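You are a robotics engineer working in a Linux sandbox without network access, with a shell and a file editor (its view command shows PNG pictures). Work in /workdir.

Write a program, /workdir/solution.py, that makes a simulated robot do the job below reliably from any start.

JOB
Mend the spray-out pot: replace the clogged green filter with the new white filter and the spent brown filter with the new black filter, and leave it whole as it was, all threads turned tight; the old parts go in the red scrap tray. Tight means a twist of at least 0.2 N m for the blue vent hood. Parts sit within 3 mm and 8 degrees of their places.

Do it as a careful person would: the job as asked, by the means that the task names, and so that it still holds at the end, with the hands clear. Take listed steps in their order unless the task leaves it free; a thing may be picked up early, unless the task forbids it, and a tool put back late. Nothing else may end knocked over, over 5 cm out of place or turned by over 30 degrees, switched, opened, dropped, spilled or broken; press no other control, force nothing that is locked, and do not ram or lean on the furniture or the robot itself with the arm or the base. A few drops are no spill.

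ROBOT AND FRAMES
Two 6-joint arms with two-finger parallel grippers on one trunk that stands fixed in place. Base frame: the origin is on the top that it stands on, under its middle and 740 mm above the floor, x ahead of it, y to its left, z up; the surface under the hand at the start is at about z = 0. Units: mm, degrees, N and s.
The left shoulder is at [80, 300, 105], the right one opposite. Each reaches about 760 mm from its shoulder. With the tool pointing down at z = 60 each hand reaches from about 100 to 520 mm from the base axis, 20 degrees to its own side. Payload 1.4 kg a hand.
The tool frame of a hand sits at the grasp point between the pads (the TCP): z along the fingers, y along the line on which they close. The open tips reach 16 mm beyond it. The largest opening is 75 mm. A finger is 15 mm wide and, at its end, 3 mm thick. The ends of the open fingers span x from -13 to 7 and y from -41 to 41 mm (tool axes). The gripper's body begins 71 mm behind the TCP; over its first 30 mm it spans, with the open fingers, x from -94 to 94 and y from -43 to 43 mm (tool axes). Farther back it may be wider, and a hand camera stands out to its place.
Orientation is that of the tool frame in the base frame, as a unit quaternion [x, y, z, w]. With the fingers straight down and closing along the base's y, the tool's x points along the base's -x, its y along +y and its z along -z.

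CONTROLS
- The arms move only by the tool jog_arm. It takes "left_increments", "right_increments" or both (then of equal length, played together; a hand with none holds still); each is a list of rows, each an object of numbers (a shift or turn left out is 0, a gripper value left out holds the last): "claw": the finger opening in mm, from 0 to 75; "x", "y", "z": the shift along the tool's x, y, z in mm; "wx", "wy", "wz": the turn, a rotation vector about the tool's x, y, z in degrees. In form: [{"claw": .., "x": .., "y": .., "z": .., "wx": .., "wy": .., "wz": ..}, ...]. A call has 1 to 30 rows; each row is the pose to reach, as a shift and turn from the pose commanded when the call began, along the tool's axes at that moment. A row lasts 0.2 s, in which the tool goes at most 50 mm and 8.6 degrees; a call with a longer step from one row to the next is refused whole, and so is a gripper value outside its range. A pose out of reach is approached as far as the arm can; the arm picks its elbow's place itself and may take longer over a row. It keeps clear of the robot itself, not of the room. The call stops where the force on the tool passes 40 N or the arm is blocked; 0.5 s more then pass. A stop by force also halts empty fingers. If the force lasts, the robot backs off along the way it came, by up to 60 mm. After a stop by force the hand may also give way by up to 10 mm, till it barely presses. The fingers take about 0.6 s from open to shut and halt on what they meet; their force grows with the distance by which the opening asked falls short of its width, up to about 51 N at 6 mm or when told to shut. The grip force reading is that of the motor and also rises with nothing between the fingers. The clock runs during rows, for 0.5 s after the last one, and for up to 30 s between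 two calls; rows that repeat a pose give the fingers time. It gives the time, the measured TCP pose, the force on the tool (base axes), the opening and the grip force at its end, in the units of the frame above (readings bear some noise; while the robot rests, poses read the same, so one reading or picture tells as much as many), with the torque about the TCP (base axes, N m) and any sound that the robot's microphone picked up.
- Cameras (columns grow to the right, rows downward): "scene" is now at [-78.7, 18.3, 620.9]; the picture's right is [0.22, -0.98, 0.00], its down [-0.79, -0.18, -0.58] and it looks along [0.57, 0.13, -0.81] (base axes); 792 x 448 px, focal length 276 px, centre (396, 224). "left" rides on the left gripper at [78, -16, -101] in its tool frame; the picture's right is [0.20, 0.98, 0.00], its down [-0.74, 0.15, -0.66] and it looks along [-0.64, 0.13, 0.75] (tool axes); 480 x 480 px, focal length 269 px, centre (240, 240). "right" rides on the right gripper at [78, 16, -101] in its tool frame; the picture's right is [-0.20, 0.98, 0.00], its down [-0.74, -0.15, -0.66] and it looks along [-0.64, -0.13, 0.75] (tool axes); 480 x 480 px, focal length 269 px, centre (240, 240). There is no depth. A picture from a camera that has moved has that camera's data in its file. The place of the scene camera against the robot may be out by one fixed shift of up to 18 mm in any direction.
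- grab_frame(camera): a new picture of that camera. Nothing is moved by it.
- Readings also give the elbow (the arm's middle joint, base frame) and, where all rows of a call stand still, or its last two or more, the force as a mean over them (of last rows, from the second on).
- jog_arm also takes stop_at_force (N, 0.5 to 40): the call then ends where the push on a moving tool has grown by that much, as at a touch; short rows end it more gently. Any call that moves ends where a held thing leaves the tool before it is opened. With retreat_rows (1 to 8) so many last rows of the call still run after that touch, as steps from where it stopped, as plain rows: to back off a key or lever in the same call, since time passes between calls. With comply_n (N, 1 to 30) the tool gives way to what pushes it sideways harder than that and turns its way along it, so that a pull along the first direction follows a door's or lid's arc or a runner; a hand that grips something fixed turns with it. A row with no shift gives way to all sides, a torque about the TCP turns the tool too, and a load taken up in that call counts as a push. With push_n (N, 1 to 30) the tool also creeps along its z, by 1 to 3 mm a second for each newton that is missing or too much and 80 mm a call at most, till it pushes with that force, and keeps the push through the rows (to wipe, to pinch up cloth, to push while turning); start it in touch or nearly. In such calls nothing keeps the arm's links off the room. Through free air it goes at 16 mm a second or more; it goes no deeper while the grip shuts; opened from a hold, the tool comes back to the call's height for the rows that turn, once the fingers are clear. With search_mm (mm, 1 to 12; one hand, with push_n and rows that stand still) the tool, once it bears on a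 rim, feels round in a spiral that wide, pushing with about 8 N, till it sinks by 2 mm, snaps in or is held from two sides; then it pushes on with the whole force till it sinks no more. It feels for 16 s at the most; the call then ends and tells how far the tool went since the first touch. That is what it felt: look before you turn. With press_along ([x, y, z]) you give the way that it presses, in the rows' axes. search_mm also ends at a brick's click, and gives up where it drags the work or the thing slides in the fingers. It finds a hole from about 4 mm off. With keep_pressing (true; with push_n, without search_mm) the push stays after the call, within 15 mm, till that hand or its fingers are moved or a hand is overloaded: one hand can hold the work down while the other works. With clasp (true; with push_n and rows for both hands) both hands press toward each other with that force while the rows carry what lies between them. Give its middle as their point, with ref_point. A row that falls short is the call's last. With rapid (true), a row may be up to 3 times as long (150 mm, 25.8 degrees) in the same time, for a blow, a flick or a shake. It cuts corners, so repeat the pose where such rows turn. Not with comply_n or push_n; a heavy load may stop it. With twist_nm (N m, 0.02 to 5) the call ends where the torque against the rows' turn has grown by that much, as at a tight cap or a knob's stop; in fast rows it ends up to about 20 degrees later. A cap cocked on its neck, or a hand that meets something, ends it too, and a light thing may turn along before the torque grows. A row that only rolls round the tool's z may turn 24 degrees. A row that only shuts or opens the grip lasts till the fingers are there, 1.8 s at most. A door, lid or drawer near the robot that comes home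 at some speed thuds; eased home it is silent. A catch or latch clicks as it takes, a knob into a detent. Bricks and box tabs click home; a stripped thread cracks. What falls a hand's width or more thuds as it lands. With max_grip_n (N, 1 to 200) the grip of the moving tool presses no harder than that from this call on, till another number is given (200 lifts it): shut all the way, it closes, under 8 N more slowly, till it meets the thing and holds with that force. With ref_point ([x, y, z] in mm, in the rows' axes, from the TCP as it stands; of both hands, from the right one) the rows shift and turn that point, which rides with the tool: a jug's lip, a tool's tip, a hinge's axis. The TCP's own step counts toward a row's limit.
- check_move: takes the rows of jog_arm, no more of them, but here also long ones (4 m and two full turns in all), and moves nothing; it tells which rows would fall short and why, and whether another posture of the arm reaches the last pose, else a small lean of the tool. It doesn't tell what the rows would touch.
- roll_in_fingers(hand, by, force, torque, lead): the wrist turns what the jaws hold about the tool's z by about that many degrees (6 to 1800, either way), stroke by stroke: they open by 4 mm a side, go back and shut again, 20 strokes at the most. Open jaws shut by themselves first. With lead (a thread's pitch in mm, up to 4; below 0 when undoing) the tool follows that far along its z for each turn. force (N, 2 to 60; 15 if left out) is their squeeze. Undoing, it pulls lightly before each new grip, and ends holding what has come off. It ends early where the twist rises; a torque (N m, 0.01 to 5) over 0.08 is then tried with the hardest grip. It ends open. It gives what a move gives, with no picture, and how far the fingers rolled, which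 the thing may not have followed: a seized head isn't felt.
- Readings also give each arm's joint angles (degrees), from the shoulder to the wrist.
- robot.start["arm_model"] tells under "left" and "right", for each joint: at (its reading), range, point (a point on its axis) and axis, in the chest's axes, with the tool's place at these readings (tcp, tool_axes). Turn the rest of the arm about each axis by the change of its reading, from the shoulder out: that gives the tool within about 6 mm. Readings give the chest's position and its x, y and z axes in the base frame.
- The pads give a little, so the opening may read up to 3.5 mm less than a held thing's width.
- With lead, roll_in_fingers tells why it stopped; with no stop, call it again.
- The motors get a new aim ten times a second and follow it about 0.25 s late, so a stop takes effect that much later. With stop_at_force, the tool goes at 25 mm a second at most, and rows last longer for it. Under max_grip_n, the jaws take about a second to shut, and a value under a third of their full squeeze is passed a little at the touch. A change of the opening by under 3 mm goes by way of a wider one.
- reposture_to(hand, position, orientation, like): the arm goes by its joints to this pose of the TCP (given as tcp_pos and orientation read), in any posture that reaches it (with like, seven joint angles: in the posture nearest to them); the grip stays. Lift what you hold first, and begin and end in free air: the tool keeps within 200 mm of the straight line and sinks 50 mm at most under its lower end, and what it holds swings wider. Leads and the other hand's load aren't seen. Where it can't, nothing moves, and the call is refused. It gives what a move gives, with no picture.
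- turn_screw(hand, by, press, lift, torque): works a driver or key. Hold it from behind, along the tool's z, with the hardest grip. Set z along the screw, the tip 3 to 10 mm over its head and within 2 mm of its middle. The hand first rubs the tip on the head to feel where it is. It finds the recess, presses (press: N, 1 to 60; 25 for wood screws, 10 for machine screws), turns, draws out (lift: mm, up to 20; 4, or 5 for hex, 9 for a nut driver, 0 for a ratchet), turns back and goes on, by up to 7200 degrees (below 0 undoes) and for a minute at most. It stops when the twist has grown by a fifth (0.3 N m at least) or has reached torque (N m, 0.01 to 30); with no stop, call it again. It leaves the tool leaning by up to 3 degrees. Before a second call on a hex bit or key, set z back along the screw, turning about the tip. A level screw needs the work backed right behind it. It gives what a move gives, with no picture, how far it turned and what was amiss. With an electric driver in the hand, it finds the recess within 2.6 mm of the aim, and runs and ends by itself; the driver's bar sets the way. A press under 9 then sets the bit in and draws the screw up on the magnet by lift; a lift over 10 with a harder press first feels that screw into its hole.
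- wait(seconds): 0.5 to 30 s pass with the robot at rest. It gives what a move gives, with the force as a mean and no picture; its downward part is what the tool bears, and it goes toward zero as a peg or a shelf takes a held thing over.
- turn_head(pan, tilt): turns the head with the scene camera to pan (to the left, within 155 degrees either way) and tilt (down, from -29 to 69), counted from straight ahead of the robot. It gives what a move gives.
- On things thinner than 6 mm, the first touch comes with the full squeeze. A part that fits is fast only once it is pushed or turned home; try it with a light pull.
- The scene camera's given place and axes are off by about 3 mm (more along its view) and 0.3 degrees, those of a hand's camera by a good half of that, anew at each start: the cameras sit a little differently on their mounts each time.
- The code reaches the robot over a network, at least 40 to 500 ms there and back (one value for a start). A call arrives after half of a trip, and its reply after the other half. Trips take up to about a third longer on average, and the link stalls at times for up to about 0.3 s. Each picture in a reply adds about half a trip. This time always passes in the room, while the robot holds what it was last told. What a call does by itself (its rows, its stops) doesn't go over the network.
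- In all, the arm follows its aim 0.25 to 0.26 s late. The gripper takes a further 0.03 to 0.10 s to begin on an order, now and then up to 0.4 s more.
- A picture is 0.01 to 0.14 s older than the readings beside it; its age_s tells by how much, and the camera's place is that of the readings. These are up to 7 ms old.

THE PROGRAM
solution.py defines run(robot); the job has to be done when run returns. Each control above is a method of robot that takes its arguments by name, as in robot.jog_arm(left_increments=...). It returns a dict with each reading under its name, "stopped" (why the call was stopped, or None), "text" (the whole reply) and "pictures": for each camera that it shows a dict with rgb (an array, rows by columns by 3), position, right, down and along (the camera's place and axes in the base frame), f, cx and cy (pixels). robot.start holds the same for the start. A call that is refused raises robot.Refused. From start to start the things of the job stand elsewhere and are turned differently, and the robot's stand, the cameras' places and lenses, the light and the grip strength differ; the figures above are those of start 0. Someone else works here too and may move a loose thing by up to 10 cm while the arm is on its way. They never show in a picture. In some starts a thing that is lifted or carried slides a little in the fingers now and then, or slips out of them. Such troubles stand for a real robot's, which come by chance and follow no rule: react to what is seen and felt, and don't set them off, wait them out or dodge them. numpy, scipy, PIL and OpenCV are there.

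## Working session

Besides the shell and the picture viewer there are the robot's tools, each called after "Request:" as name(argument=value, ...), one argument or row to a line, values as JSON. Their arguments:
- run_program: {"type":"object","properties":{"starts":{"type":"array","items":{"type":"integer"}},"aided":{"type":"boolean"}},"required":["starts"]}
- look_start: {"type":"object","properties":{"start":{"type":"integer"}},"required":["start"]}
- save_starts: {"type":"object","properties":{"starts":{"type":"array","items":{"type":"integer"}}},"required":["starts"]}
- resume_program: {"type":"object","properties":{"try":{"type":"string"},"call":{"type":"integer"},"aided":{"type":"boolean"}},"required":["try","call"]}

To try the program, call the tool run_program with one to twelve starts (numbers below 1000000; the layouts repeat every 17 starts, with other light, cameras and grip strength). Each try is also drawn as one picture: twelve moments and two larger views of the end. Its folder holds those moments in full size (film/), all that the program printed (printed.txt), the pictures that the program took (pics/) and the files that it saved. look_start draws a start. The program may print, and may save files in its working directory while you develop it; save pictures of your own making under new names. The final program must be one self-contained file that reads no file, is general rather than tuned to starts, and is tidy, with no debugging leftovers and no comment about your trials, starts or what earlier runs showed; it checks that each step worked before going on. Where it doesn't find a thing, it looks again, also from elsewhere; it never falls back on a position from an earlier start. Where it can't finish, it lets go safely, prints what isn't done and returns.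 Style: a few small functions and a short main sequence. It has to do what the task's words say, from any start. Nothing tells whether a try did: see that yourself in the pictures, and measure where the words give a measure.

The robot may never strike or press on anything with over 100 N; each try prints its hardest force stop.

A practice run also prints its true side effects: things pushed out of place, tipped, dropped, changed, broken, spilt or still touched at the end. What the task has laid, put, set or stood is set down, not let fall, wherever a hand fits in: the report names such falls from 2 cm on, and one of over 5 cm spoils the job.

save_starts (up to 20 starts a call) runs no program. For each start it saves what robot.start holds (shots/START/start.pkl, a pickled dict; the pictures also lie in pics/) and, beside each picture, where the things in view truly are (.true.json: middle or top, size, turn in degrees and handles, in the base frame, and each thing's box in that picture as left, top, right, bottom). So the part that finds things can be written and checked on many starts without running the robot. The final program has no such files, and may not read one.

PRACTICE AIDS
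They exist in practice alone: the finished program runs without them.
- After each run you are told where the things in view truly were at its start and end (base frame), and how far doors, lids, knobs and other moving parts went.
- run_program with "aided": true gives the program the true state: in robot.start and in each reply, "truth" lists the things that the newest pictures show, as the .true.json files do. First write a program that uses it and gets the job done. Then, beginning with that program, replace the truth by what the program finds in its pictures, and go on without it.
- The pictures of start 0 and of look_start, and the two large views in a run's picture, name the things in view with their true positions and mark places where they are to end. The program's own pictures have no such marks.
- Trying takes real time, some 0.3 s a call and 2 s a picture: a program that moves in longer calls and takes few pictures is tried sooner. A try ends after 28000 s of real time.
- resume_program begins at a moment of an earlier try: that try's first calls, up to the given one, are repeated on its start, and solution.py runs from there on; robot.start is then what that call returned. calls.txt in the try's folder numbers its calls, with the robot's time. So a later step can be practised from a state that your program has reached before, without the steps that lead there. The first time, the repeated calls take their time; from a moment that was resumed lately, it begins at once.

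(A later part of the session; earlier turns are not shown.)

```bash
cd /workdir; ls; wc -l src/*.py; cat src/a_*.py src/b_*.py src/c_*.py
```

```text
__pycache__
an1.py
build.sh
dev.py
devtail.py
dv.py
ed.py
exp1.py
exp2.py
exp3.py
exp4.py
geo.py
geo2.py
geo3.py
kin.py
lg.py
ll.sh
lo.sh
o1.txt
o2.txt
ovs.py
pics
runs
shots
show.py
solution.py
src
src_old
start0
t_black.py
t_chk.py
t_chk2.py
t_col.py
t_dark.py
t_dark2.py
t_dark3.py
t_leaf.py
t_leaf2.py
t_off.py
t_plan.py
t_scene.py
t_scene2.py
t_spot.py
t_tmp.py
t_tray.py
t_tw.py
t_white.py
t_white2.py
tile.py
v1.py
vis0.py
   95 src/a_geometry.py
   83 src/b_shapes.py
  145 src/c_vision.py
  212 src/d_things.py
  169 src/e_arms.py
   76 src/f_plan.py
  120 src/g_bench.py
  238 src/h_steps.py
 1138 total
"""Mend the spray-out pot: hood off, old filters to the scrap tray, new ones on, hood tight.

The head camera finds things roughly. Every grip and fit is then aimed with the hand's own camera,
by matching the outline of the thing to the picture, because the arms' readings are millimetres
and degrees off. The hands lean outward, as the wrist cannot point straight down at the height of
the hood, and so the hood is turned in strokes of the whole hand about the hood's axis.

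Poses are 4 x 4 matrices; units are mm, degrees, N and N m.
"""
from functools import cached_property
from itertools import islice, product

import cv2
import numpy as np
from numpy.linalg import inv, norm
from scipy import ndimage
from scipy.optimize import least_squares
from scipy.spatial.distance import cdist
from scipy.spatial.transform import Rotation


class Trouble(Exception):
    """A step did not work."""


# ---------------------------------------------------------------- geometry

AHEAD, LEFT, UP = np.eye(3)


def frame(at=(0, 0, 0), turn=(0, 0, 0)):
    """The pose at a point, turned by a rotation vector. Takes arrays of both as well."""
    at, turn = np.broadcast_arrays(at, turn)
    pose = np.zeros(at.shape[:-1] + (4, 4))
    axes = Rotation.from_rotvec(np.radians(turn).reshape(-1, 3)).as_matrix()
    pose[..., :3, :3], pose[..., :3, 3], pose[..., 3, 3] = axes.reshape(at.shape + (3,)), at, 1
    return pose


def spin(angle, axis=UP):
    return frame(turn=np.multiply.outer(angle, axis))


def rise(height):
    return frame(np.multiply.outer(height, UP))


def turn_of(pose):
    return Rotation.from_matrix(pose[..., :3, :3]).as_rotvec(degrees=True)


def apply(pose, points):
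    return np.asarray(points, float) @ pose[:3, :3].T + pose[:3, 3]


def upright(at, axis=UP):
    """The pose at a point with z along an axis, reached by the least tilt."""
    return frame(at, angle_between(axis, UP) * unit(np.cross(UP, axis)))


def unspun(pose):
    return upright(pose[:3, 3], pose[:3, 2])


def between(start, end, count=100):
    """Poses on the straight way from one pose to another."""
    share, change = np.linspace(0, 1, count)[:, None], inv(start) @ end
    return start @ frame(share * change[:3, 3], share * turn_of(change))


def apart(a, b):
    return norm(a[:3, 3] - b[:3, 3])


def unit(v):
    return v / (norm(v, axis=-1, keepdims=True) + 1e-9)


def heading_of(v):
    return np.degrees(np.arctan2(v[..., 1], v[..., 0]))


def angle_between(a, b):
    return np.degrees(np.arccos(np.clip(unit(a) @ unit(b), -1, 1)))


def circle(count):
    angles = np.linspace(0, 2 * np.pi, count, endpoint=False)
    return np.c_[np.cos(angles), np.sin(angles), np.zeros(count)]


def grid(xs, ys):
    return np.stack(np.meshgrid(xs, ys, 0.0, indexing='ij'), axis=-1)[:, :, 0]


# ---------------------------------------------------------------- shapes

ANY, DARK, BRIGHT, LIGHT_LINE, DARK_LINE = range(5)  # how an edge looks; DARK: darker inside


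class Shape:
    """The edges that a thing shows. They run anticlockwise as seen, with the thing on their left.

    drums (x, radius, bottom, top) are solid and hide edges; rings (x, y, radius, z, look) are level
    circles; sides (x, radius, bottom, top, look) are a drum's contours; lines are (start, end, look).
    """

    def __init__(self, drums=(), rings=(), sides=(), lines=()):
        self.drums, self.rings, self.sides, self.lines = drums, rings, sides, lines

    def edges(self, eye):
        """Points, directions and looks of the edges that are visible from eye."""
        runs, lines = [], list(self.lines)
        for x, y, radius, z, look in self.rings:
            out = circle(int(np.clip(3 * radius, 10, 72)))
            runs.append(([x, y, z] + radius * out, out[:, [1, 0, 2]] * [-1, 1, 0], [look] * len(out)))
        for (x, radius, bottom, top, look), way in product(self.sides, (1, -1)):
            to_eye = eye[:2] - [x, 0]
            angle = np.arctan2(to_eye[1], to_eye[0]) + way * np.arccos(min(radius / norm(to_eye), 1))
            ends = [(x + radius * np.cos(angle), radius * np.sin(angle), z) for z in (bottom, top)]
            lines.append((*ends[::way], look))
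        for start, end, look in lines:
            span = np.subtract(end, start)
            count = int(np.clip(norm(span) / 3, 2, 16))
            along = (np.arange(count)[:, None] + 0.5) / count
            runs.append((start + along * span, np.tile(unit(span), (count, 1)), [look] * count))
        points, directions, looks = (np.concatenate(column) for column in zip(*runs))
        seen, ray = np.ones(len(points), bool), eye - points
        for x, radius, bottom, top in self.drums:
            enter, leave = np.sort(([bottom + 0.4, top - 0.4] - points[:, 2:]) / ray[:, 2:]).clip(0, 1).T
            off = points[:, :2] - [x, 0]
            nearest = np.clip(-(off * ray[:, :2]).sum(1) / (ray[:, :2] ** 2).sum(1), enter, leave)
            seen &= (leave <= enter) | (norm(off + nearest[:, None] * ray[:, :2], axis=1) > radius - 0.4)
        return points[seen], directions[seen], looks[seen]


def chain(corners, look):
    return [(a, b, look) for a, b in zip(corners, corners[1:])]


# The pot's origin is the foot of its post, on top of the threaded neck; x points away from the fork.
POST_FOOT, POST_HEIGHT, HOOD_SEAT, THREAD_LENGTH = 106, 33, -8, 6
POT_DRUMS = [(0, 8, 0, 31), (0, 24, -8, 0), (-17, 48, -24, -9), (-17, 43, -84, -24), (-17, 47, -96, -83),
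             (-17, 66, -106, -96)]
POT_RINGS = [(-17, 0, 47.8, -10.7, ANY), (-17, 0, 47.9, -23.7, DARK), (-17, 0, 66.2, -96.4, ANY),
             (-17, 0, 66, -106, DARK), (-17, 0, 47, -96.3, DARK)]
POT_SIDES = [(-17, 48, -24, -10, ANY)]
HOODED_POT = Shape(POT_DRUMS + [(0, 29, -8, 44)], POT_RINGS, POT_SIDES)
POST_RINGS = [(0, 0, 8, z, DARK_LINE) for z in (7, 15, 23)] + [(0, 0, 24, 0, ANY)]
OPEN_POTS = [Shape(POT_DRUMS + [(0, 22.5, 0, stack)] * bool(stack), POT_RINGS + POST_RINGS,
                   POT_SIDES + [(0, 8, 0, 30, ANY)] + [(0, 22.5, 0, stack, ANY)] * 2 * bool(stack))
             for stack in (0, 16, 32)]

# A filter's and the hood's origin is the middle of its underside.
FILTER_DRUMS = [(0, 22.2, 0.5, 15.2)]
WHITE_FILTER = Shape(FILTER_DRUMS, [(0, 0, 22.3, 15.1, ANY), (0, 0, 8.8, 14.9, DARK), (0, 0, 22.4, 0, ANY)],
                     [(0, 22, 2, 14, ANY)])
DARK_FILTER = Shape(FILTER_DRUMS, [(0, 0, 21.5, 16, DARK), (0, 0, 22.5, 14.2, BRIGHT), (0, 0, 8.8, 14.9, ANY),
                                   (0, 0, 22.4, 1.3, DARK)], [(0, 21.3, 2, 14, ANY)])
HOOD = Shape([(0, 28.6, 0, 45.5)],
             [(0, 0, 28.7, 45.3, ANY), (0, 0, 29.3, 0.5, ANY)] + [(x, y, 3, 46, DARK) for x, y, _ in 17 * circle(8)],
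             [(0, 29, 2, 44, ANY)])

# The leaflet's origin is the middle of its foot; it leans back toward x.
LEAFLET_TOP, LEAFLET_SIDE = np.array([151, 0, 263]), 213 * LEFT
LEAFLET = Shape(lines=chain([LEAFLET_SIDE, -LEAFLET_SIDE, LEAFLET_TOP - LEAFLET_SIDE, LEAFLET_TOP + LEAFLET_SIDE,
                             LEAFLET_SIDE], BRIGHT))

# The contour of one finger in the tool frame, y counted outward from its pad.
FINGER = np.array([[-44.5, 0.7, -34.6], [-6.9, 0, 14.5], [5.6, 0, 15.2], [7.1, 2.1, 14.1], [7.7, 6.6, -13.4],
                   [-4.6, 31.7, -46.1]])


def finger_contours(gap):
    one = FINGER + gap / 2 * LEFT
    return one[::-1], one * [1, -1, 1]


# ---------------------------------------------------------------- seeing

CELL = 2.5
PLAN = grid(np.arange(-60, 640, CELL), np.arange(-600, 600, CELL))  # the table from above
WORKSPACE = (PLAN[..., 0] > 20) & (norm(abs(PLAN) - [60, 300, 0], axis=-1) < 540)


class View:
    """A picture with its camera. free marks the pixels that the hand leaves clear, region the table to search."""
    region = WORKSPACE

    def __init__(self, picture, correction=np.eye(4)):
        axes = Rotation.from_matrix(np.array([picture['right'], picture['down'], picture['along']]).T)
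        self.pose = correction @ frame(picture['position'], axes.as_rotvec(degrees=True))
        self.focal, self.centre = picture['f'], np.array([picture['cx'], picture['cy']]) - 0.5
        self.rgb = cv2.GaussianBlur(picture['rgb'].astype(np.float32), (0, 0), 0.6)
        self.grey = self.rgb.mean(axis=2)
        self.free = np.pad(np.ones(np.subtract(self.grey.shape, 6), np.uint8), 3)

    def project(self, points):
        local = apply(inv(self.pose), points)
        return local[..., :2] / np.maximum(local[..., 2:], 1) * self.focal + self.centre

    def cover(self, points):
        hull = cv2.convexHull(self.project(points).reshape(-1, 2).round().astype(np.int32))
        cv2.fillConvexPoly(self.free, hull, 0)
        cv2.polylines(self.free, [hull], True, 0, 3)

    @staticmethod
    def sample(image, pixels):
        count = pixels.size // 2
        rows = np.resize(pixels.astype(np.float32), (count // 1024 + 1, 1024, 2))
        values = cv2.remap(image, rows, None, cv2.INTER_LINEAR).reshape(-1, *image.shape[2:])
        return values[:count].reshape(pixels.shape[:-1] + image.shape[2:])

    def at(self, image, points):
        return self.sample(image, self.project(points))

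    @cached_property
    def tones(self):
        """Lightness, redness and blueness as logarithms, against the table's colour."""
        red, green, blue = np.moveaxis(np.log(self.rgb + 4), -1, 0)
        tones = np.dstack([np.log(self.grey + 4), red - green, blue - green])
        table = self.at(tones, PLAN[WORKSPACE & (self.at(self.free, PLAN) > 0) & (PLAN[..., 0] < 450)])
        greyish = table[(table[:, 1] < 0.45) & (table[:, 0] > 3.7)]
        return tones - np.median(greyish if len(greyish) else tones.reshape(-1, 3), axis=0)

    def trace(self, shape, pose):
        """The shape's edges: points, their pixels, outward normals in the picture, looks."""
        points, directions, looks = shape.edges(apply(inv(pose), self.pose[:3, 3]))
        pixels = self.project(apply(pose, points))
        along = unit(self.project(apply(pose, points + directions)) - pixels)
        return points, pixels, along[:, ::-1] * [-1, 1], looks

    def contrast(self, pixels, normals, looks, reach):
        """Offsets along the normals, and how well the picture shows each edge at them."""
        offsets = np.arange(-reach - 2, reach + 2.1, 0.5)
        grey = self.sample(self.grey, pixels[..., None, :] + offsets[:, None] * normals[:, None])
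        step = grey[..., 6:-2] - grey[..., 2:-6]
        inner, outer = grey[..., 4:-4] - grey[..., :-8], grey[..., 4:-4] - grey[..., 8:]
        found = np.choose(looks[:, None], [abs(step), step, -step, np.minimum(inner, outer),
                                           -np.maximum(inner, outer)])
        return offsets[4:-4], found / (grey.mean(axis=-1, keepdims=True) + 10)

    def nearest_edges(self, pixels, normals, looks, reach):
        """How far along its normal each edge lies, and a weight for it."""
        offsets, found = self.contrast(pixels, normals, looks, reach + 0.5)
        peaks = np.where(found[:, 1:-1] >= np.maximum(found[:, :-2], found[:, 2:]), found[:, 1:-1], 0).clip(0)
        best = np.argmax(np.sqrt(peaks) * np.exp(-0.5 * (offsets[1:-1] / reach) ** 2), axis=1)
        rows = np.arange(len(best))
        a, b, c = (found[rows, best + k] for k in range(3))
        fraction = np.clip((c - a) / np.maximum(2 * b - a - c, 1e-6), -1, 1)
        return offsets[best + 1] + fraction / 4, np.clip((peaks[rows, best] - 0.03) / 0.15, 0, 1)


def fit(view, shape, start, spread, reaches=(5, 4, 3, 2, 1.5, 1.5)):
    """Draw a pose onto the picture's edges. spread: how far its shift and turn may plausibly be off.

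    Returns the share of the outline that matches, and the pose.
    """
    change, stiffness = np.zeros(6), np.array(spread, float) ** -2
    for reach in reaches:
        trials = change + 0.1 * np.eye(7, 6, -1)
        pose, *nearby = start @ frame(trials[:, :3], trials[:, 3:])
        traced = view.trace(shape, pose)
        shown = view.sample(view.free, traced[1]) > 0
        if shown.mean() < 0.15:
            return 0.0, start
        points, pixels, normals, looks = (column[shown] for column in traced)
        offsets, weights = view.nearest_edges(pixels, normals, looks, reach)
        slopes = 10 * ((view.project([apply(near, points) for near in nearby]) - pixels) * normals).sum(axis=2).T
        step = np.zeros(6)
        for _ in range(4):
            trust = 0.5 * weights / (1 + (4 * (offsets - slopes @ step) / reach) ** 2)
            step = np.linalg.solve(slopes.T @ (trust[:, None] * slopes) + np.diag(stiffness),
                                   slopes.T @ (trust * offsets) - stiffness * change)
        change += step
    match = weights @ np.exp(-((offsets - slopes @ step) / 0.7) ** 2) / max(shown.sum(), 0.3 * len(shown))
    return float(match), start @ frame(change[:3], change[3:])


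def best_of(scored):
    return max(scored, key=lambda entry: entry[0], default=(0.0, None))


def search(view, shape, guesses, radius, spread):
    """Slide each guessed pose about within a radius, fit the likeliest, return the best match and pose."""
    steps = CELL * np.arange(-(radius // CELL), radius // CELL + 1)
    shifts = grid(steps, steps).reshape(-1, 3)
    starts = []
    for guess in guesses:
        points, _, normals, looks = (column[::2] for column in view.trace(shape, guess))
        pixels = view.project(apply(guess, points) + shifts[:, None])
        shown = view.sample(view.free, pixels) > 0
        strength = np.clip(view.contrast(pixels, normals, looks, 1.5)[1].max(axis=-1) / 0.3, 0, 1)
        scores = (strength * shown).sum(axis=1) / np.maximum(shown.sum(axis=1), 0.5 * len(points))
        for _ in range(2):
            best = scores.argmax()
            starts.append((scores[best], frame(shifts[best]) @ guess))
            scores[norm(shifts - shifts[best], axis=1) < 6] = 0
    starts.sort(key=lambda entry: -entry[0])
    return best_of(fit(view, shape, pose, spread) for score, pose in starts[:6] if score > 0)


def patches(view, image, z, inside, outside, least, count, headings=(0,), size=40, region=None):
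    """Poses at height z where the image is higher inside than outside (tests on x and y), best first."""
    shown = view.at(view.free, PLAN + z * UP).astype(np.float32)
    plan = view.at(image.astype(np.float32), PLAN + z * UP) * shown
    steps = np.arange(-size, size + 1, CELL)

    def mean_over(test, heading):
        kernel = test(*apply(spin(-heading), grid(steps, steps)).T[:2]).T.astype(np.float32)
        return cv2.filter2D(plan, -1, kernel) / np.maximum(cv2.filter2D(shown, -1, kernel), kernel.sum() / 2)

    scores = np.array([mean_over(inside, heading) - mean_over(outside, heading) for heading in headings])
    best = scores.max(axis=0) * (region or view.region)
    peaks = np.argwhere((best == ndimage.maximum_filter(best, 13)) & (best > least))
    return [frame(PLAN[i, j] + z * UP, headings[scores[:, i, j].argmax()] * UP)
            for i, j in sorted(peaks, key=lambda cell: -best[tuple(cell)])[:count]]


def band(inner, outer):
    return lambda x, y: (np.hypot(x, y) >= inner) & (np.hypot(x, y) <= outer)
```

```bash
cd /workdir; cat src/d_*.py src/e_*.py
```

```text
# ---------------------------------------------------------------- things

CLOSE, WIDE = 7.5, 30  # how far from its last place a thing is sought


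def balls(centres, radius):
    """Rows of x, y, z and radius: the room that something takes up."""
    centres = np.reshape(centres, (-1, 3))
    return np.c_[centres, np.broadcast_to(radius, len(centres))]


class Thing:
    """Something on the table; pose is where it was last seen."""
    pose = None

    def room(self, pose):
        return balls(apply(pose, self.bulk[:, :3]), self.bulk[:, 3])

    def has_colour(self, view, pose):
        return True

    def surest(self, view, matches):
        return best_of((match, pose) for match, pose in matches if match >= self.sure and self.has_colour(view, pose))

    def see(self, view, radius):
        """Look for it within a radius of its last place; unless that is a close one, then anywhere in the view."""
        match, pose = (0, None) if self.pose is None else self.near(view, self.pose, radius)
        if radius > CLOSE and not self.surest(view, [(match, pose)])[0]:
            match, pose = self.surest(view, self.anywhere(view))
        if match >= self.likely:
            self.pose = pose
        return match >= self.likely


class Leaflet(Thing):
    name, likely, sure = 'leaflet', 0.5, 0.6
    bulk = np.r_[balls(grid(np.linspace(0, 1, 11), np.linspace(-1, 1, 15)) @ [LEAFLET_TOP, LEAFLET_SIDE, UP], 22),
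                 balls((10270, 0, 0), 10000)]  # and the wall behind it

    def near(self, view, pose, radius):
        return fit(view, LEAFLET, pose, (10, radius, 8, 0.3, 0.5, 3), (12, 8, 6, 4, 3, 2))

    def anywhere(self, view):
        feet = patches(view, view.tones[..., 0].clip(-0.2, 0.5), 0, lambda x, y: (abs(x - 7) < 6) & (abs(y) < 213),
                       lambda x, y: (abs(x + 7) < 6) & (abs(y) < 213), 0.05, 5, range(-66, 67, 3), 220, True)
        return [self.near(view, foot @ frame(slide * LEFT), 30) for foot in feet for slide in (-50, -25, 0, 25, 50)]

    def table_in_front(self):
        x, y, _ = np.moveaxis(apply(inv(self.pose), PLAN), -1, 0)
        return WORKSPACE & ((x < -15) | (abs(y) > 230 + x))


class Filter(Thing):
    radius, height, grip_height, squeeze, opening = 22.5, 16, 7, 15, 64
    likely, sure, spread = 0.3, 0.43, (5, 5, 5, 8, 8, 1)
    variants = np.r_[[np.eye(4)], rise(8) @ frame(turn=18 * circle(6)) @ rise(-8)]
    bulk = balls(15 * circle(8) + 8 * UP, 9)

    def __init__(self, colour):
        self.colour, self.name = colour, colour + ' filter'
        self.shape = WHITE_FILTER if colour == 'white' else DARK_FILTER

    def tones_at(self, view, pose, radius=15.5):
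        return np.median(view.at(view.tones, apply(pose, radius * circle(24) + 15.5 * UP)), axis=0)

    def has_colour(self, view, pose):
        """All filters have the same light rim, which tells black from white in shadow."""
        light, red, blue = self.tones_at(view, pose)
        dark = light < self.tones_at(view, pose, 22)[0] - 0.2
        plain, stained = max(abs(red), abs(blue)) < 0.25, blue < -0.25 and dark
        return {'white': plain and not dark and light > -1, 'black': plain and dark and light < -0.4,
                'green': stained and red <= 0.2, 'brown': stained and red > 0.2}[self.colour]

    def near(self, view, pose, radius):
        return search(view, self.shape, pose @ self.variants, radius, self.spread)

    def anywhere(self, view):
        light, _, blue = np.moveaxis(view.tones, -1, 0)
        if self.colour == 'white':
            tops = patches(view, light, 19, band(11, 19), lambda x, y: band(0, 7)(x, y) | band(26, 28)(x, y), 0.1, 10)
        else:
            lack = light if self.colour == 'black' else blue
            tops = patches(view, -lack.clip(-1.2, 0), 19, band(11, 19), band(27, 36), 0.1, 20)
        return [self.near(view, top @ rise(-self.height), 5) for top in tops]


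class Hood(Thing):
    name, shape = 'hood', HOOD
    radius, height, grip_height, squeeze, opening = 29, 46, 28, 35, 75
    likely, sure, spread = 0.4, 0.5, (5, 5, 5, 4, 4, 10)
    variants = spin(np.arange(-18, 19, 9))
    bulk = balls([17 * circle(8) + z * UP for z in (12, 34)], 13)

    def near(self, view, pose, radius):
        return search(view, HOOD, pose @ self.variants, radius, self.spread)

    def anywhere(self, view):
        blue = (view.tones[..., 2] - view.tones[..., 1]).clip(0, 1)
        return [self.near(view, top @ rise(-self.height), 12) for z in (0, POST_FOOT + HOOD_SEAT)
                for top in patches(view, blue, z + self.height, band(0, 28), band(33, 40), 0.15, 3)]


class Pot(Thing):
    """parts lists what sits on it, from the bottom up."""
    name, likely, sure, spread = 'pot', 0.35, 0.42, (6, 6, 6, 3, 3, 10)
    bulk = np.r_[balls(36 * circle(12) + [-17, 0, -21], 13), balls(56 * circle(12) + [-17, 0, -100], 11),
                 balls([(-17, 0, -55)], 48), balls([(0, 0, 8), (0, 0, 24), (-44, 0, -3), (-50, 0, 1)], 9),
                 balls(np.linspace((-60, 0, 5), (-105, 0, 12), 6), 5), balls([(-112, 0, 24), (-120, 0, 32)], 14)]

    def __init__(self, filters, hood):
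        self.parts, self.hood = [*filters, hood], hood

    def seat(self, part):
        """Where a part comes to lie when it is put on."""
        below = self.parts.index(part) if part in self.parts else len(self.parts)
        return self.pose @ rise(HOOD_SEAT + THREAD_LENGTH if part is self.hood else part.height * below)

    def holds(self, part):
        return part in self.parts

    def see(self, view, radius):
        found = self.see_by_hood(view, radius) if self.holds(self.hood) else super().see(view, radius)
        for part in self.parts:
            if found and part is not self.hood:
                part.pose = self.seat(part)
        return found

    def see_by_hood(self, view, radius):
        """The hood tells the pot's place and the body its heading, which is kept if the body is out of sight."""
        if not self.hood.see(view, radius):
            return False
        centred = unspun(self.hood.pose) @ rise(-HOOD_SEAT - THREAD_LENGTH / 2)
        match, pose = best_of(fit(view, HOODED_POT, start, (0.3, 0.3, 3, 1, 1, 10))
                              for start in centred @ spin(np.arange(0, 360, 20)))
        if match >= self.sure:
            self.pose = pose
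        elif self.pose is not None:
            self.pose = centred @ spin(heading_of(self.pose[:, 0]))
        return self.pose is not None

    def has_caught(self, part, view):
        """Whether a close view shows that a part has fallen onto the post."""
        if self.holds(self.hood) or apart(view.pose, self.pose) > 300 or not self.see(view, WIDE):
            return False
        match, part.pose = part.near(view, self.seat(part), CLOSE)
        return match >= part.likely and part.has_colour(view, part.pose)

    def near(self, view, pose, radius, turns=(-15, 0, 15)):
        return search(view, OPEN_POTS[len(self.parts)], pose @ spin(turns), radius, self.spread)

    def anywhere(self, view):
        lids = patches(view, -view.tones[..., 0].clip(-0.8, 0), 80, band(0, 45), band(70, 80), 0.3, 4, size=80)
        return [self.near(view, lid @ spin(turn) @ frame((17, 0, 26)), 25, (-20, 0, 20))
                for lid in lids for turn in range(0, 360, 60)]


class Tray(Thing):
    name, half = 'scrap tray', frame((36, 0, 4))  # the half that is filled next
    bulk = balls(np.concatenate([np.linspace(a, b, 14, endpoint=False) for a, b, _ in chain(
        [(82, 67, 14), (-82, 67, 14), (-82, -67, 14), (82, -67, 14), (82, 67, 14)], ANY)]), 8)

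    def seat(self, part):
        return self.pose @ self.half

    def holds(self, part):
        return (abs(apply(inv(self.pose), part.pose[:3, 3])) < [70, 55, 25]).all()

    def keep_clear_of(self, part):
        self.half = frame((-np.copysign(36, (inv(self.pose) @ part.pose)[0, 3]), 0, 4))

    def see(self, view, radius):
        """Lay its outline over the red in the picture."""
        red = (view.tones[..., 1] > 0.45) * (view.free > 0) * np.float32(1)
        votes, steps = view.at(2 * red - view.free, PLAN + 18 * UP), np.arange(-110, 111, CELL)
        turns, scores = np.arange(-88, 89, 4), []
        before = frame() if self.pose is None else self.pose
        for turn in turns:
            outline = (abs(apply(spin(-turn - heading_of(before[:, 0])), grid(steps, steps))) < [84, 69, 1]).all(axis=-1)
            scores.append(cv2.filter2D(votes, -1, np.float32(outline / outline.sum())) * WORKSPACE)
            if self.pose is not None:
                scores[-1] += 0.08 * np.cos(np.radians(turn)) ** 2 - norm(PLAN - before[:3, 3], axis=-1).clip(0, 100) / 2000
        best, i, j = np.unravel_index(np.argmax(scores), np.shape(scores))
        if scores[best][i, j] >= 0.35:
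            self.pose = frame(PLAN[i, j], (turns[best] + heading_of(before[:, 0])) * UP)
        return scores[best][i, j] >= 0.35


class Spot(Thing):
    """A bare patch of table."""
    name = 'free spot'

    def __init__(self, pose):
        self.pose = pose

    def seat(self, part):
        return self.pose

    def holds(self, part):
        return part.pose[2, 3] < 30

    def see(self, view, radius):
        return True


def bare_patches(view):
    """Points between the arms where a view shows bare table, each with the bare radius round it."""
    light, red, blue = np.moveaxis(view.tones, -1, 0)
    bare = (ndimage.gaussian_gradient_magnitude(light, 1) < 0.035) & (light > -0.8) & (np.hypot(red, blue) < 0.2)
    clear = CELL * ndimage.distance_transform_edt(view.at(bare * view.free, PLAN) * view.region * (abs(PLAN[..., 1]) < 340))
    return [(point, radius) for point, radius in zip(PLAN[::8, ::8].reshape(-1, 3), clear[::8, ::8].flat) if radius > 25]


# ---------------------------------------------------------------- arms

# For each joint: the step from the joint before it, its axis, and the range that is used.
JOINTS = [((0, 0, 0), UP, -140, 140), ((20, 0, 0), LEFT, -50, 118), ((0, 0, 264.1), LEFT, 30, 175),
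          ((-59.9, 0, 245), LEFT, -88, 88), ((0, 0, 73.7), AHEAD, -88, 88), ((0, 0, 0), UP, -118, 118)]
WRIST_TO_TOOL = np.array([44, 0, 166.6])
GRIP_POINT = np.array([1.5, 0, 13])  # between the very tips, as the filters are flat
CAMERA = np.array([78, 16, -98])


class Linkage:
    """The geometry of one arm."""

    def __init__(self, side):
        self.side, self.sign = side, 1 if side == 'right' else -1
        self.base = np.array([60, -300 * self.sign, 105])

    def joints(self, tools):
        """The joint angles for an array of tool poses."""
        wrist = tools[:, :3, 3] - tools[:, :3, :3] @ WRIST_TO_TOOL - self.base
        swing = heading_of(wrist)
        pitch, yaw, roll = Rotation.from_matrix((spin(-swing) @ tools)[:, :3, :3]).as_euler('YXZ').T
        out, up = norm(wrist[:, :2], axis=1) - 20 - 73.7 * np.sin(pitch), wrist[:, 2] - 73.7 * np.cos(pitch)
        bend = np.arccos(np.clip((out ** 2 + up ** 2 - 264.1 ** 2 - 252.2 ** 2) / (2 * 264.1 * 252.2), -1, 1))
        shoulder = np.arctan2(out, up) - np.arctan2(252.2 * np.sin(bend), 264.1 + 252.2 * np.cos(bend))
        elbow = bend + np.arctan2(59.9, 245)
        return np.c_[swing, np.degrees([shoulder, elbow, pitch % (2 * np.pi) - shoulder - elbow, yaw, roll]).T]

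    def links(self, joints):
        """The poses of the links, and last of the tool, for an array of joint angles."""
        poses = [frame(self.base)]
        for (step, axis, _, _), angles in zip(JOINTS, joints.T):
            poses.append(poses[-1] @ frame(step, np.outer(angles, axis)))
        return poses[1:] + [poses[-1] @ frame(WRIST_TO_TOOL)]

    def bent(self, tools, angles):
        """An array of tool poses after each joint has turned by an angle."""
        return self.links(self.joints(tools) + angles)[-1]

    def room(self, joints, gap=75, extra=np.empty((0, 4))):
        """Balls round the arm, for an array of joint angles; extra ones may be given in the tool frame."""
        _, upper, fore, _, _, _, tool = self.links(joints)
        finger = np.array([(4, 2, 12, 3), (-4, 2, 12, 3), (-4, 5, -8, 10), (-20, 12, -42, 22)]) + [0, gap / 2, 0, 0]
        hand = balls([CAMERA * [1, self.sign, 1], (35, 0, -100), (-43, 0, -100), (-44, 0, -165), (-70, 20, -92),
                      (-70, -20, -92)], [24, 28, 52, 42, 28, 28])
        pieces = [(upper, balls(np.linspace(0, 264, 6)[:, None] * UP, 42)),
                  (fore, balls(np.linspace((-60, 0, 60), (-60, 0, 245), 4), 38)),
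                  (tool, np.r_[hand, finger, finger * [1, -1, 1, 1], extra])]
        return np.hstack([np.dstack([local[:, :3] @ link[:, :3, :3].swapaxes(1, 2) + link[:, None, :3, 3],
                                     np.tile(local[:, 3], (len(joints), 1))]) for link, local in pieces])

    def bulk(self, tool, margin):
        return self.room(self.joints(tool[None]))[0] + [0, 0, 0, margin]

    def raised(self, swing=0, reach=210, height=210, lean=25):
        """A tool pose high over the table; the default is the arm's rest."""
        return frame(self.base * [1, 1, 0]) @ spin(swing) @ frame((reach, 0, height), (180 - lean) * LEFT)


class Arm(Linkage):
    """told is the tool's pose as read, pose the same corrected by slack, the error of each joint's reading."""

    def __init__(self, robot, side):
        super().__init__(side)
        self.robot, self.slack, self.sightings = robot, np.zeros(6), []
        self.part, self.held = None, None  # what it holds, and the pose of that in the tool frame
        self.parked, self.bearing, self.ceiling = False, False, 0
        self.read(robot.start)
        fingers = Shape(lines=[line for contour in finger_contours(self.gap) for line in chain(contour, DARK)])
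        _, seen = fit(View(robot.start['pictures'][side]), fingers, self.pose, (2, 2, 2, 0.01, 0.01, 0.01),
                      (8, 6, 4, 3, 2, 1.5))
        self.camera_shift = inv(seen) @ self.pose

    def read(self, reply):
        turn = Rotation.from_quat(reply[self.side + '_orientation']).as_rotvec(degrees=True)
        self.told, self.gap = frame(reply[self.side + '_tcp_pos'], turn), reply[self.side + '_finger_gap']
        self.pose, self.reply = self.bent(self.told[None], self.slack)[0], reply

    def calibrate(self, pot):
        """Learn the slack from a look at the pot, which truly stands upright on the table."""
        self.sightings.append((self.told, inv(self.pose) @ pot.pose))
        tools, seen = map(np.array, zip(*self.sightings))

        def errors(slack):
            poses = self.bent(tools, slack) @ seen
            return np.r_[40 * poses[:, :2, 2].ravel(), (poses[:, 2, 3] - POST_FOOT) / 4, slack / 3]

        self.slack, before = least_squares(errors, self.slack).x, self.pose
        self.read(self.reply)
        for thing in (pot, *pot.parts):
            thing.pose = self.pose @ inv(before) @ thing.pose

    def take(self, part, pose):
        """Note that a part is in the fingers, and where."""
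        held = inv(self.pose) @ pose
        self.part, self.held = part, held @ spin(heading_of(-held[0]))

    def view(self):
        """A picture from the hand. It also tells how a held part now sits in the fingers."""
        picture = self.robot.grab_frame(camera=self.side)['pictures'][self.side]
        view, part = View(picture, self.pose @ self.camera_shift @ inv(self.told)), self.part
        if part:
            match, pose = part.near(view, self.pose @ self.held, CLOSE)
            if match >= part.likely:
                self.take(part, pose)
            view.cover(apply(self.pose @ self.held, [(part.radius + 1) * circle(24) + z * UP for z in (0, part.height)]))
        for contour in finger_contours(self.gap):
            view.cover(apply(self.pose, contour))
        view.cover(apply(self.pose, grid([-60, 20], [-70, 70]) - 55 * UP))
        return view

    def steps_to(self, poses):
        """Steps are taken from the measured pose, which cancels the arm's sag."""
        return inv(self.told) @ self.bent(poses, -self.slack)

    def rows(self, steps, claw=None):
        fingers = {} if claw is None else {'claw': claw}
        return {self.side + '_increments': [dict(zip(('x', 'y', 'z', 'wx', 'wy', 'wz'), row), **fingers)
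                                            for row in np.c_[steps[:, :3, 3], turn_of(steps)].tolist()]}

    def can_follow(self, poses):
        return 'every row is in reach' in self.robot.check_move(**self.rows(self.steps_to(poses)))['text']

    def send(self, poses, claw=None, **options):
        """One row for each pose. Returns why they stopped, if so."""
        told, steps = self.told, self.steps_to(poses)
        self.read(self.robot.jog_arm(**self.rows(steps, claw), **options))
        stopped, missed = self.reply['stopped'], inv(told @ steps[-1]) @ self.told
        self.parked, self.bearing = False, 'push_n' in options and not stopped
        if not (stopped or self.bearing) and apart(missed, frame()) > 15:
            self.read(self.robot.jog_arm(**self.rows(between(frame(), missed, 12))))  # takes back the aim
            stopped = 'fell short'
        if self.part and self.gap < 2 * self.part.radius - 8:
            part, self.part = self.part, None
            part.pose = None
            raise Trouble(f'the {part.name} slipped out of the fingers')
        return stopped

    def follow(self, path, pace=30, turn_pace=6, **options):
        """Go along a dense path of poses, so many mm and degrees a row. Returns why it stopped, if so."""
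        moves = inv(path[:-1]) @ path[1:]
        effort = np.cumsum(np.maximum(norm(moves[:, :3, 3], axis=1) / pace, norm(turn_of(moves), axis=1) / turn_pace))
        marks = np.linspace(0, effort[-1], int(effort[-1]) + 2)[1:]
        rows = path[1:][np.searchsorted(effort, marks)]
        for batch in np.array_split(rows, len(rows) // 30 + 1):
            stopped = self.send(batch, **options)
            if stopped:
                return stopped

    def move(self, goal, pace=12):
        return self.follow(between(self.pose, goal), pace)

    def set_fingers(self, gap, **options):
        """Open or shut them. A push is taken back meanwhile, or the soft arm would drop."""
        self.send(np.array([rise(4 * self.bearing) @ self.pose] * 2), gap, **options)

    def pressing(self, force):
        return {'push_n': force, 'press_along': (-self.told[2, :3]).tolist()}

    def press(self, force, depth=0):
        """Sink softly, through about so much free air at the most, till the hand bears down with a force."""
        self.send(np.array([self.pose] * min(int(depth / 2.2) + 5, 30)), **self.pressing(force))

    def back_off(self):
        """Rise to the height from which the hand came down."""
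        if self.pose[2, 3] < self.ceiling - 5:
            self.move(rise(self.ceiling - self.pose[2, 3]) @ self.pose, 8)
```

```bash
cd /workdir; cat src/f_*.py src/g_*.py
```

```text
# ---------------------------------------------------------------- planning

TRUNK = np.r_[balls(np.linspace((-20, 0, 0), (-60, 0, 500), 12), 60),
              balls([(60, y, z) for y in (-300, 300) for z in (20, 55, 90)], 62)]
LEANS, HEADINGS, STROKE = (-24, -16, -8, 0, 6, 12, 16, 20, 24, 28, 32, 36), np.arange(-105, 106, 15), 90
TOO_TIGHT, HOVER = 6, 62
ELBOW_ROOM = 362  # how far an elbow may stick out toward the wall on the right


def hold(part, lean):
    """The pose that a part is meant to have in the tool frame."""
    return frame(GRIP_POINT) @ inv(frame(part.grip_height * UP, (180 - lean) * LEFT))


def tool_for(place, heading, held):
    """The tool pose, facing a heading, that goes with a held part being at a place."""
    return unspun(place) @ spin(heading) @ inv(held)


def way_down(place, heading, held, turning):
    """Tool poses from above a place down to it, and if turning, on through a stroke."""
    turns = STROKE * np.array([0, 0.25, 0.5, 0, -0.25, -0.5]) if turning else np.zeros(1)
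    return np.r_[rise([HOVER, 25]) @ tool_for(place, heading, held), tool_for(place, heading + turns, held)]


def tightness(arm, joints, gap, obstacles, load=np.empty((0, 4))):
    """For each set of joint angles, how near the arm comes to things and to its limits: 0 is roomy."""
    room = arm.room(joints, gap, load)
    upper_arm, others = room[:, :6], room[:, 6:]
    centres, radii = others[..., :3], others[0, :, 3]
    clear = (cdist(centres.reshape(-1, 3), obstacles[:, :3]) - obstacles[:, 3]).min(axis=1).reshape(len(joints), -1)
    own = norm(centres[:, 4:, None] - upper_arm[:, None, :, :3], axis=-1).min(axis=2) - upper_arm[0, 0, 3]
    clear[:, 4:] = np.minimum(clear[:, 4:], own)
    clear = np.minimum(clear, centres[..., 2] + np.where(radii < 20, 20, -12))
    low, high = np.array([joint[2:] for joint in JOINTS]).T + arm.slack
    margins = np.c_[(clear - radii) / np.clip(radii, 6, 22), (joints - low - 2) / 6, (high - 2 - joints) / 6]
    elbow = (centres[:, 4:, 1].min(axis=1).clip(max=-ELBOW_ROOM) - upper_arm[:, -1, 1]) / 4
    return ((1 - margins).clip(0) ** 2).sum(axis=1) + TOO_TIGHT * (margins[:, -12:].min(axis=1) < 0) + elbow.clip(0, 4)


def rate_headings(arm, part, place, held, obstacles, turning=False):
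    """Each heading that leaves room for the way down to a place, with its cost before it."""
    headings = heading_of(place[:3, 3] - arm.base) + HEADINGS
    tools = rise([0, 25, HOVER])[:, None] @ tool_for(place, headings, held)
    costs = tightness(arm, arm.joints(tools.reshape(-1, 4, 4)), part.opening, obstacles).reshape(3, -1)
    strokes = ndimage.maximum_filter1d(costs[0], STROKE // 15 + 1, mode='constant', cval=np.inf) if turning else 0
    costs = costs.max(axis=0) + strokes + (HEADINGS / 120) ** 2 + (norm((place[:3, 3] - arm.base)[:2]) / 500) ** 4
    return [(cost, heading) for cost, heading in zip(costs, headings) if cost < TOO_TIGHT]


def least_cost(rated):
    return min(rated, default=[2 * TOO_TIGHT])[0]


def route(arm, goal, obstacles):
    """A dense path of tool poses to a goal: straight in the joints, or by way of high postures."""
    start, end = arm.joints(np.array([arm.pose, goal]))
    postures = product((start[0], end[0]), (170, 230, 300, 370), (190, 240, 290), (25, 42))
    high = arm.joints(np.array([arm.raised(*posture) for posture in postures])).reshape(2, -1, 6)
    plans = [[start, end]] + [[start, *way, end] for a, b in zip(*high) for way in ([a], [b], [a, b])]
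    load = arm.part.room(arm.held) if arm.part else np.empty((0, 4))

    def lengths(plan):
        return np.cumsum([0, *norm(np.diff(plan, axis=0) * [1, 1, 1, 0.5, 0.5, 0.3], axis=1)])

    def sampled(plan, count):
        marks = lengths(plan)
        return np.array([np.interp(np.linspace(0, marks[-1], count), marks, angles) for angles in zip(*plan)]).T

    def cost(plan):
        costs = tightness(arm, sampled(plan, 40), arm.gap, obstacles, load)
        return lengths(plan)[-1] * (0.1 + costs.mean()) + 30 * costs.max()

    return arm.links(sampled(min(plans, key=cost), 400))[-1]


# ---------------------------------------------------------------- the bench

class Bench:
    """The robot and what it knows of the things before it."""

    def __init__(self, robot):
        self.robot, self.arms = robot, [Arm(robot, side) for side in ('left', 'right')]
        self.green, self.brown, self.white, self.black = map(Filter, ('green', 'brown', 'white', 'black'))
        self.hood, self.tray, self.leaflet = Hood(), Tray(), Leaflet()
        self.pot = Pot([self.green, self.brown], self.hood)
        self.things = [self.leaflet, self.pot, self.tray, self.hood, self.green, self.brown, self.white, self.black]
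        self.lean, self.spots = 20, []  # the favoured lean of the hands, and the free spots used so far

    def other(self, arm):
        return self.arms[arm is self.arms[0]]

    def obstacles(self, arm, ignored=None):
        """Balls round all that an arm could hit. The other arm counts as being at its rest."""
        other = self.other(arm)
        rooms = [thing.room(thing.pose) for thing in self.things
                 if thing.pose is not None and thing not in (ignored, arm.part)]
        return np.vstack([TRUNK, other.bulk(other.raised(), 30), *rooms])

    def travel(self, arm, path, claw=None):
        arm.ceiling = 0
        if arm.follow(path, claw=claw):
            raise Trouble(f'the {arm.side} hand was held up on its way')

    def withdraw(self, arm, inward=0):
        arm.back_off()
        self.travel(arm, route(arm, arm.raised(arm.sign * inward), self.obstacles(arm)))
        arm.parked = inward == 0

    def park(self, *arms):
        for arm in arms:
            if not arm.parked:
                self.withdraw(arm)

    def holds(self, part, onward):
        """Each cost, arm and way to hold a part. Those cost less that also serve an onward place."""
        for arm, lean in product(self.arms, LEANS):
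            held, cost = hold(part, lean), min(((lean - self.lean) / 20) ** 2, 1.5)
            if onward is not None:
                cost += min(least_cost(rate_headings(arm, part, onward, held, self.obstacles(arm, part))), 3)
            yield cost, arm, held

    def approach(self, part, place, holds, turning):
        """Take a hand to above a place, in the roomiest way that the robot allows. Returns arm and heading."""
        choices = [(extra + cost, arm, held, heading) for extra, arm, held in holds
                   for cost, heading in rate_headings(arm, part, place, held, self.obstacles(arm, part), turning)]
        for _, arm, held, heading in sorted(choices, key=lambda choice: choice[0])[:100]:
            self.park(self.other(arm))
            down = way_down(place, heading, held, turning)
            path = route(arm, down[0], self.obstacles(arm))
            if arm.can_follow(np.r_[path[20::20], down]):
                self.travel(arm, path, None if arm.part else part.opening)
                arm.held = held
                return arm, heading
        raise Trouble(f'there is no room for a hand with the {part.name}')

    def head_view(self):
        return View(self.robot.grab_frame(camera='scene')['pictures']['scene'])

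    def views(self):
        """Ever more thorough looks over the table."""
        yield from (arm.view() for arm in self.arms if not arm.parked)
        yield self.head_view()
        self.park(*self.arms)
        for arm in self.arms:
            for inward in (30, 65, 0):
                yield self.head_view()
                yield arm.view()
                self.withdraw(arm, inward)

    def cropped(self, view):
        """Keep searches off the leaflet, whose pictures show the same things."""
        if self.leaflet.pose is not None:
            view.region = self.leaflet.table_in_front()
        return view

    def sees(self, thing, view):
        return thing.see(self.cropped(view), WIDE)

    def find(self, thing):
        """Look till it is found. A part that has fallen may have landed on the pot."""
        pot, loose = self.pot, isinstance(thing, (Filter, Hood))
        for view in self.views():
            if loose and pot.has_caught(thing, view) or self.sees(thing, view):
                if loose and apart(thing.pose, pot.seat(thing)) < 40:
                    pot.parts.append(thing)
                return
        thing.pose = None
        raise Trouble(f'the {thing.name} is nowhere to be seen')

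    def locate(self, *things):
        for thing in (self.pot, *things):
            if thing.pose is None:
                self.find(thing)

    def lose(self, part):
        part.pose = None
        if self.pot.holds(part):
            self.pot.parts.remove(part)

    def free_spot(self, arm):
        """A new spot for what a hand holds: bare, easy to get at, and out of the way."""
        view, obstacles = self.cropped(self.head_view()), self.obstacles(arm) + [0, 0, 0, 20]
        for ball in np.vstack([each.bulk(each.pose, 10) for each in self.arms]):
            view.cover(ball[:3] + ball[3] * circle(12))
        shunned = [thing.pose[:2, 3] for thing in (self.pot, self.hood, self.white, self.black, *self.spots)
                   if thing.pose is not None and thing is not arm.part]
        _, point = best_of((4 * min(radius, 60) + norm(point[:2] - shunned, axis=1).clip(0, 150).sum()
                            - 50 * least_cost(rate_headings(arm, arm.part, frame(point), arm.held, obstacles)), point)
                           for point, radius in bare_patches(view))
        if point is None:
            raise Trouble('no bare patch of table is to be seen')
        self.spots.append(Spot(frame(point)))
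        return self.spots[-1]
```

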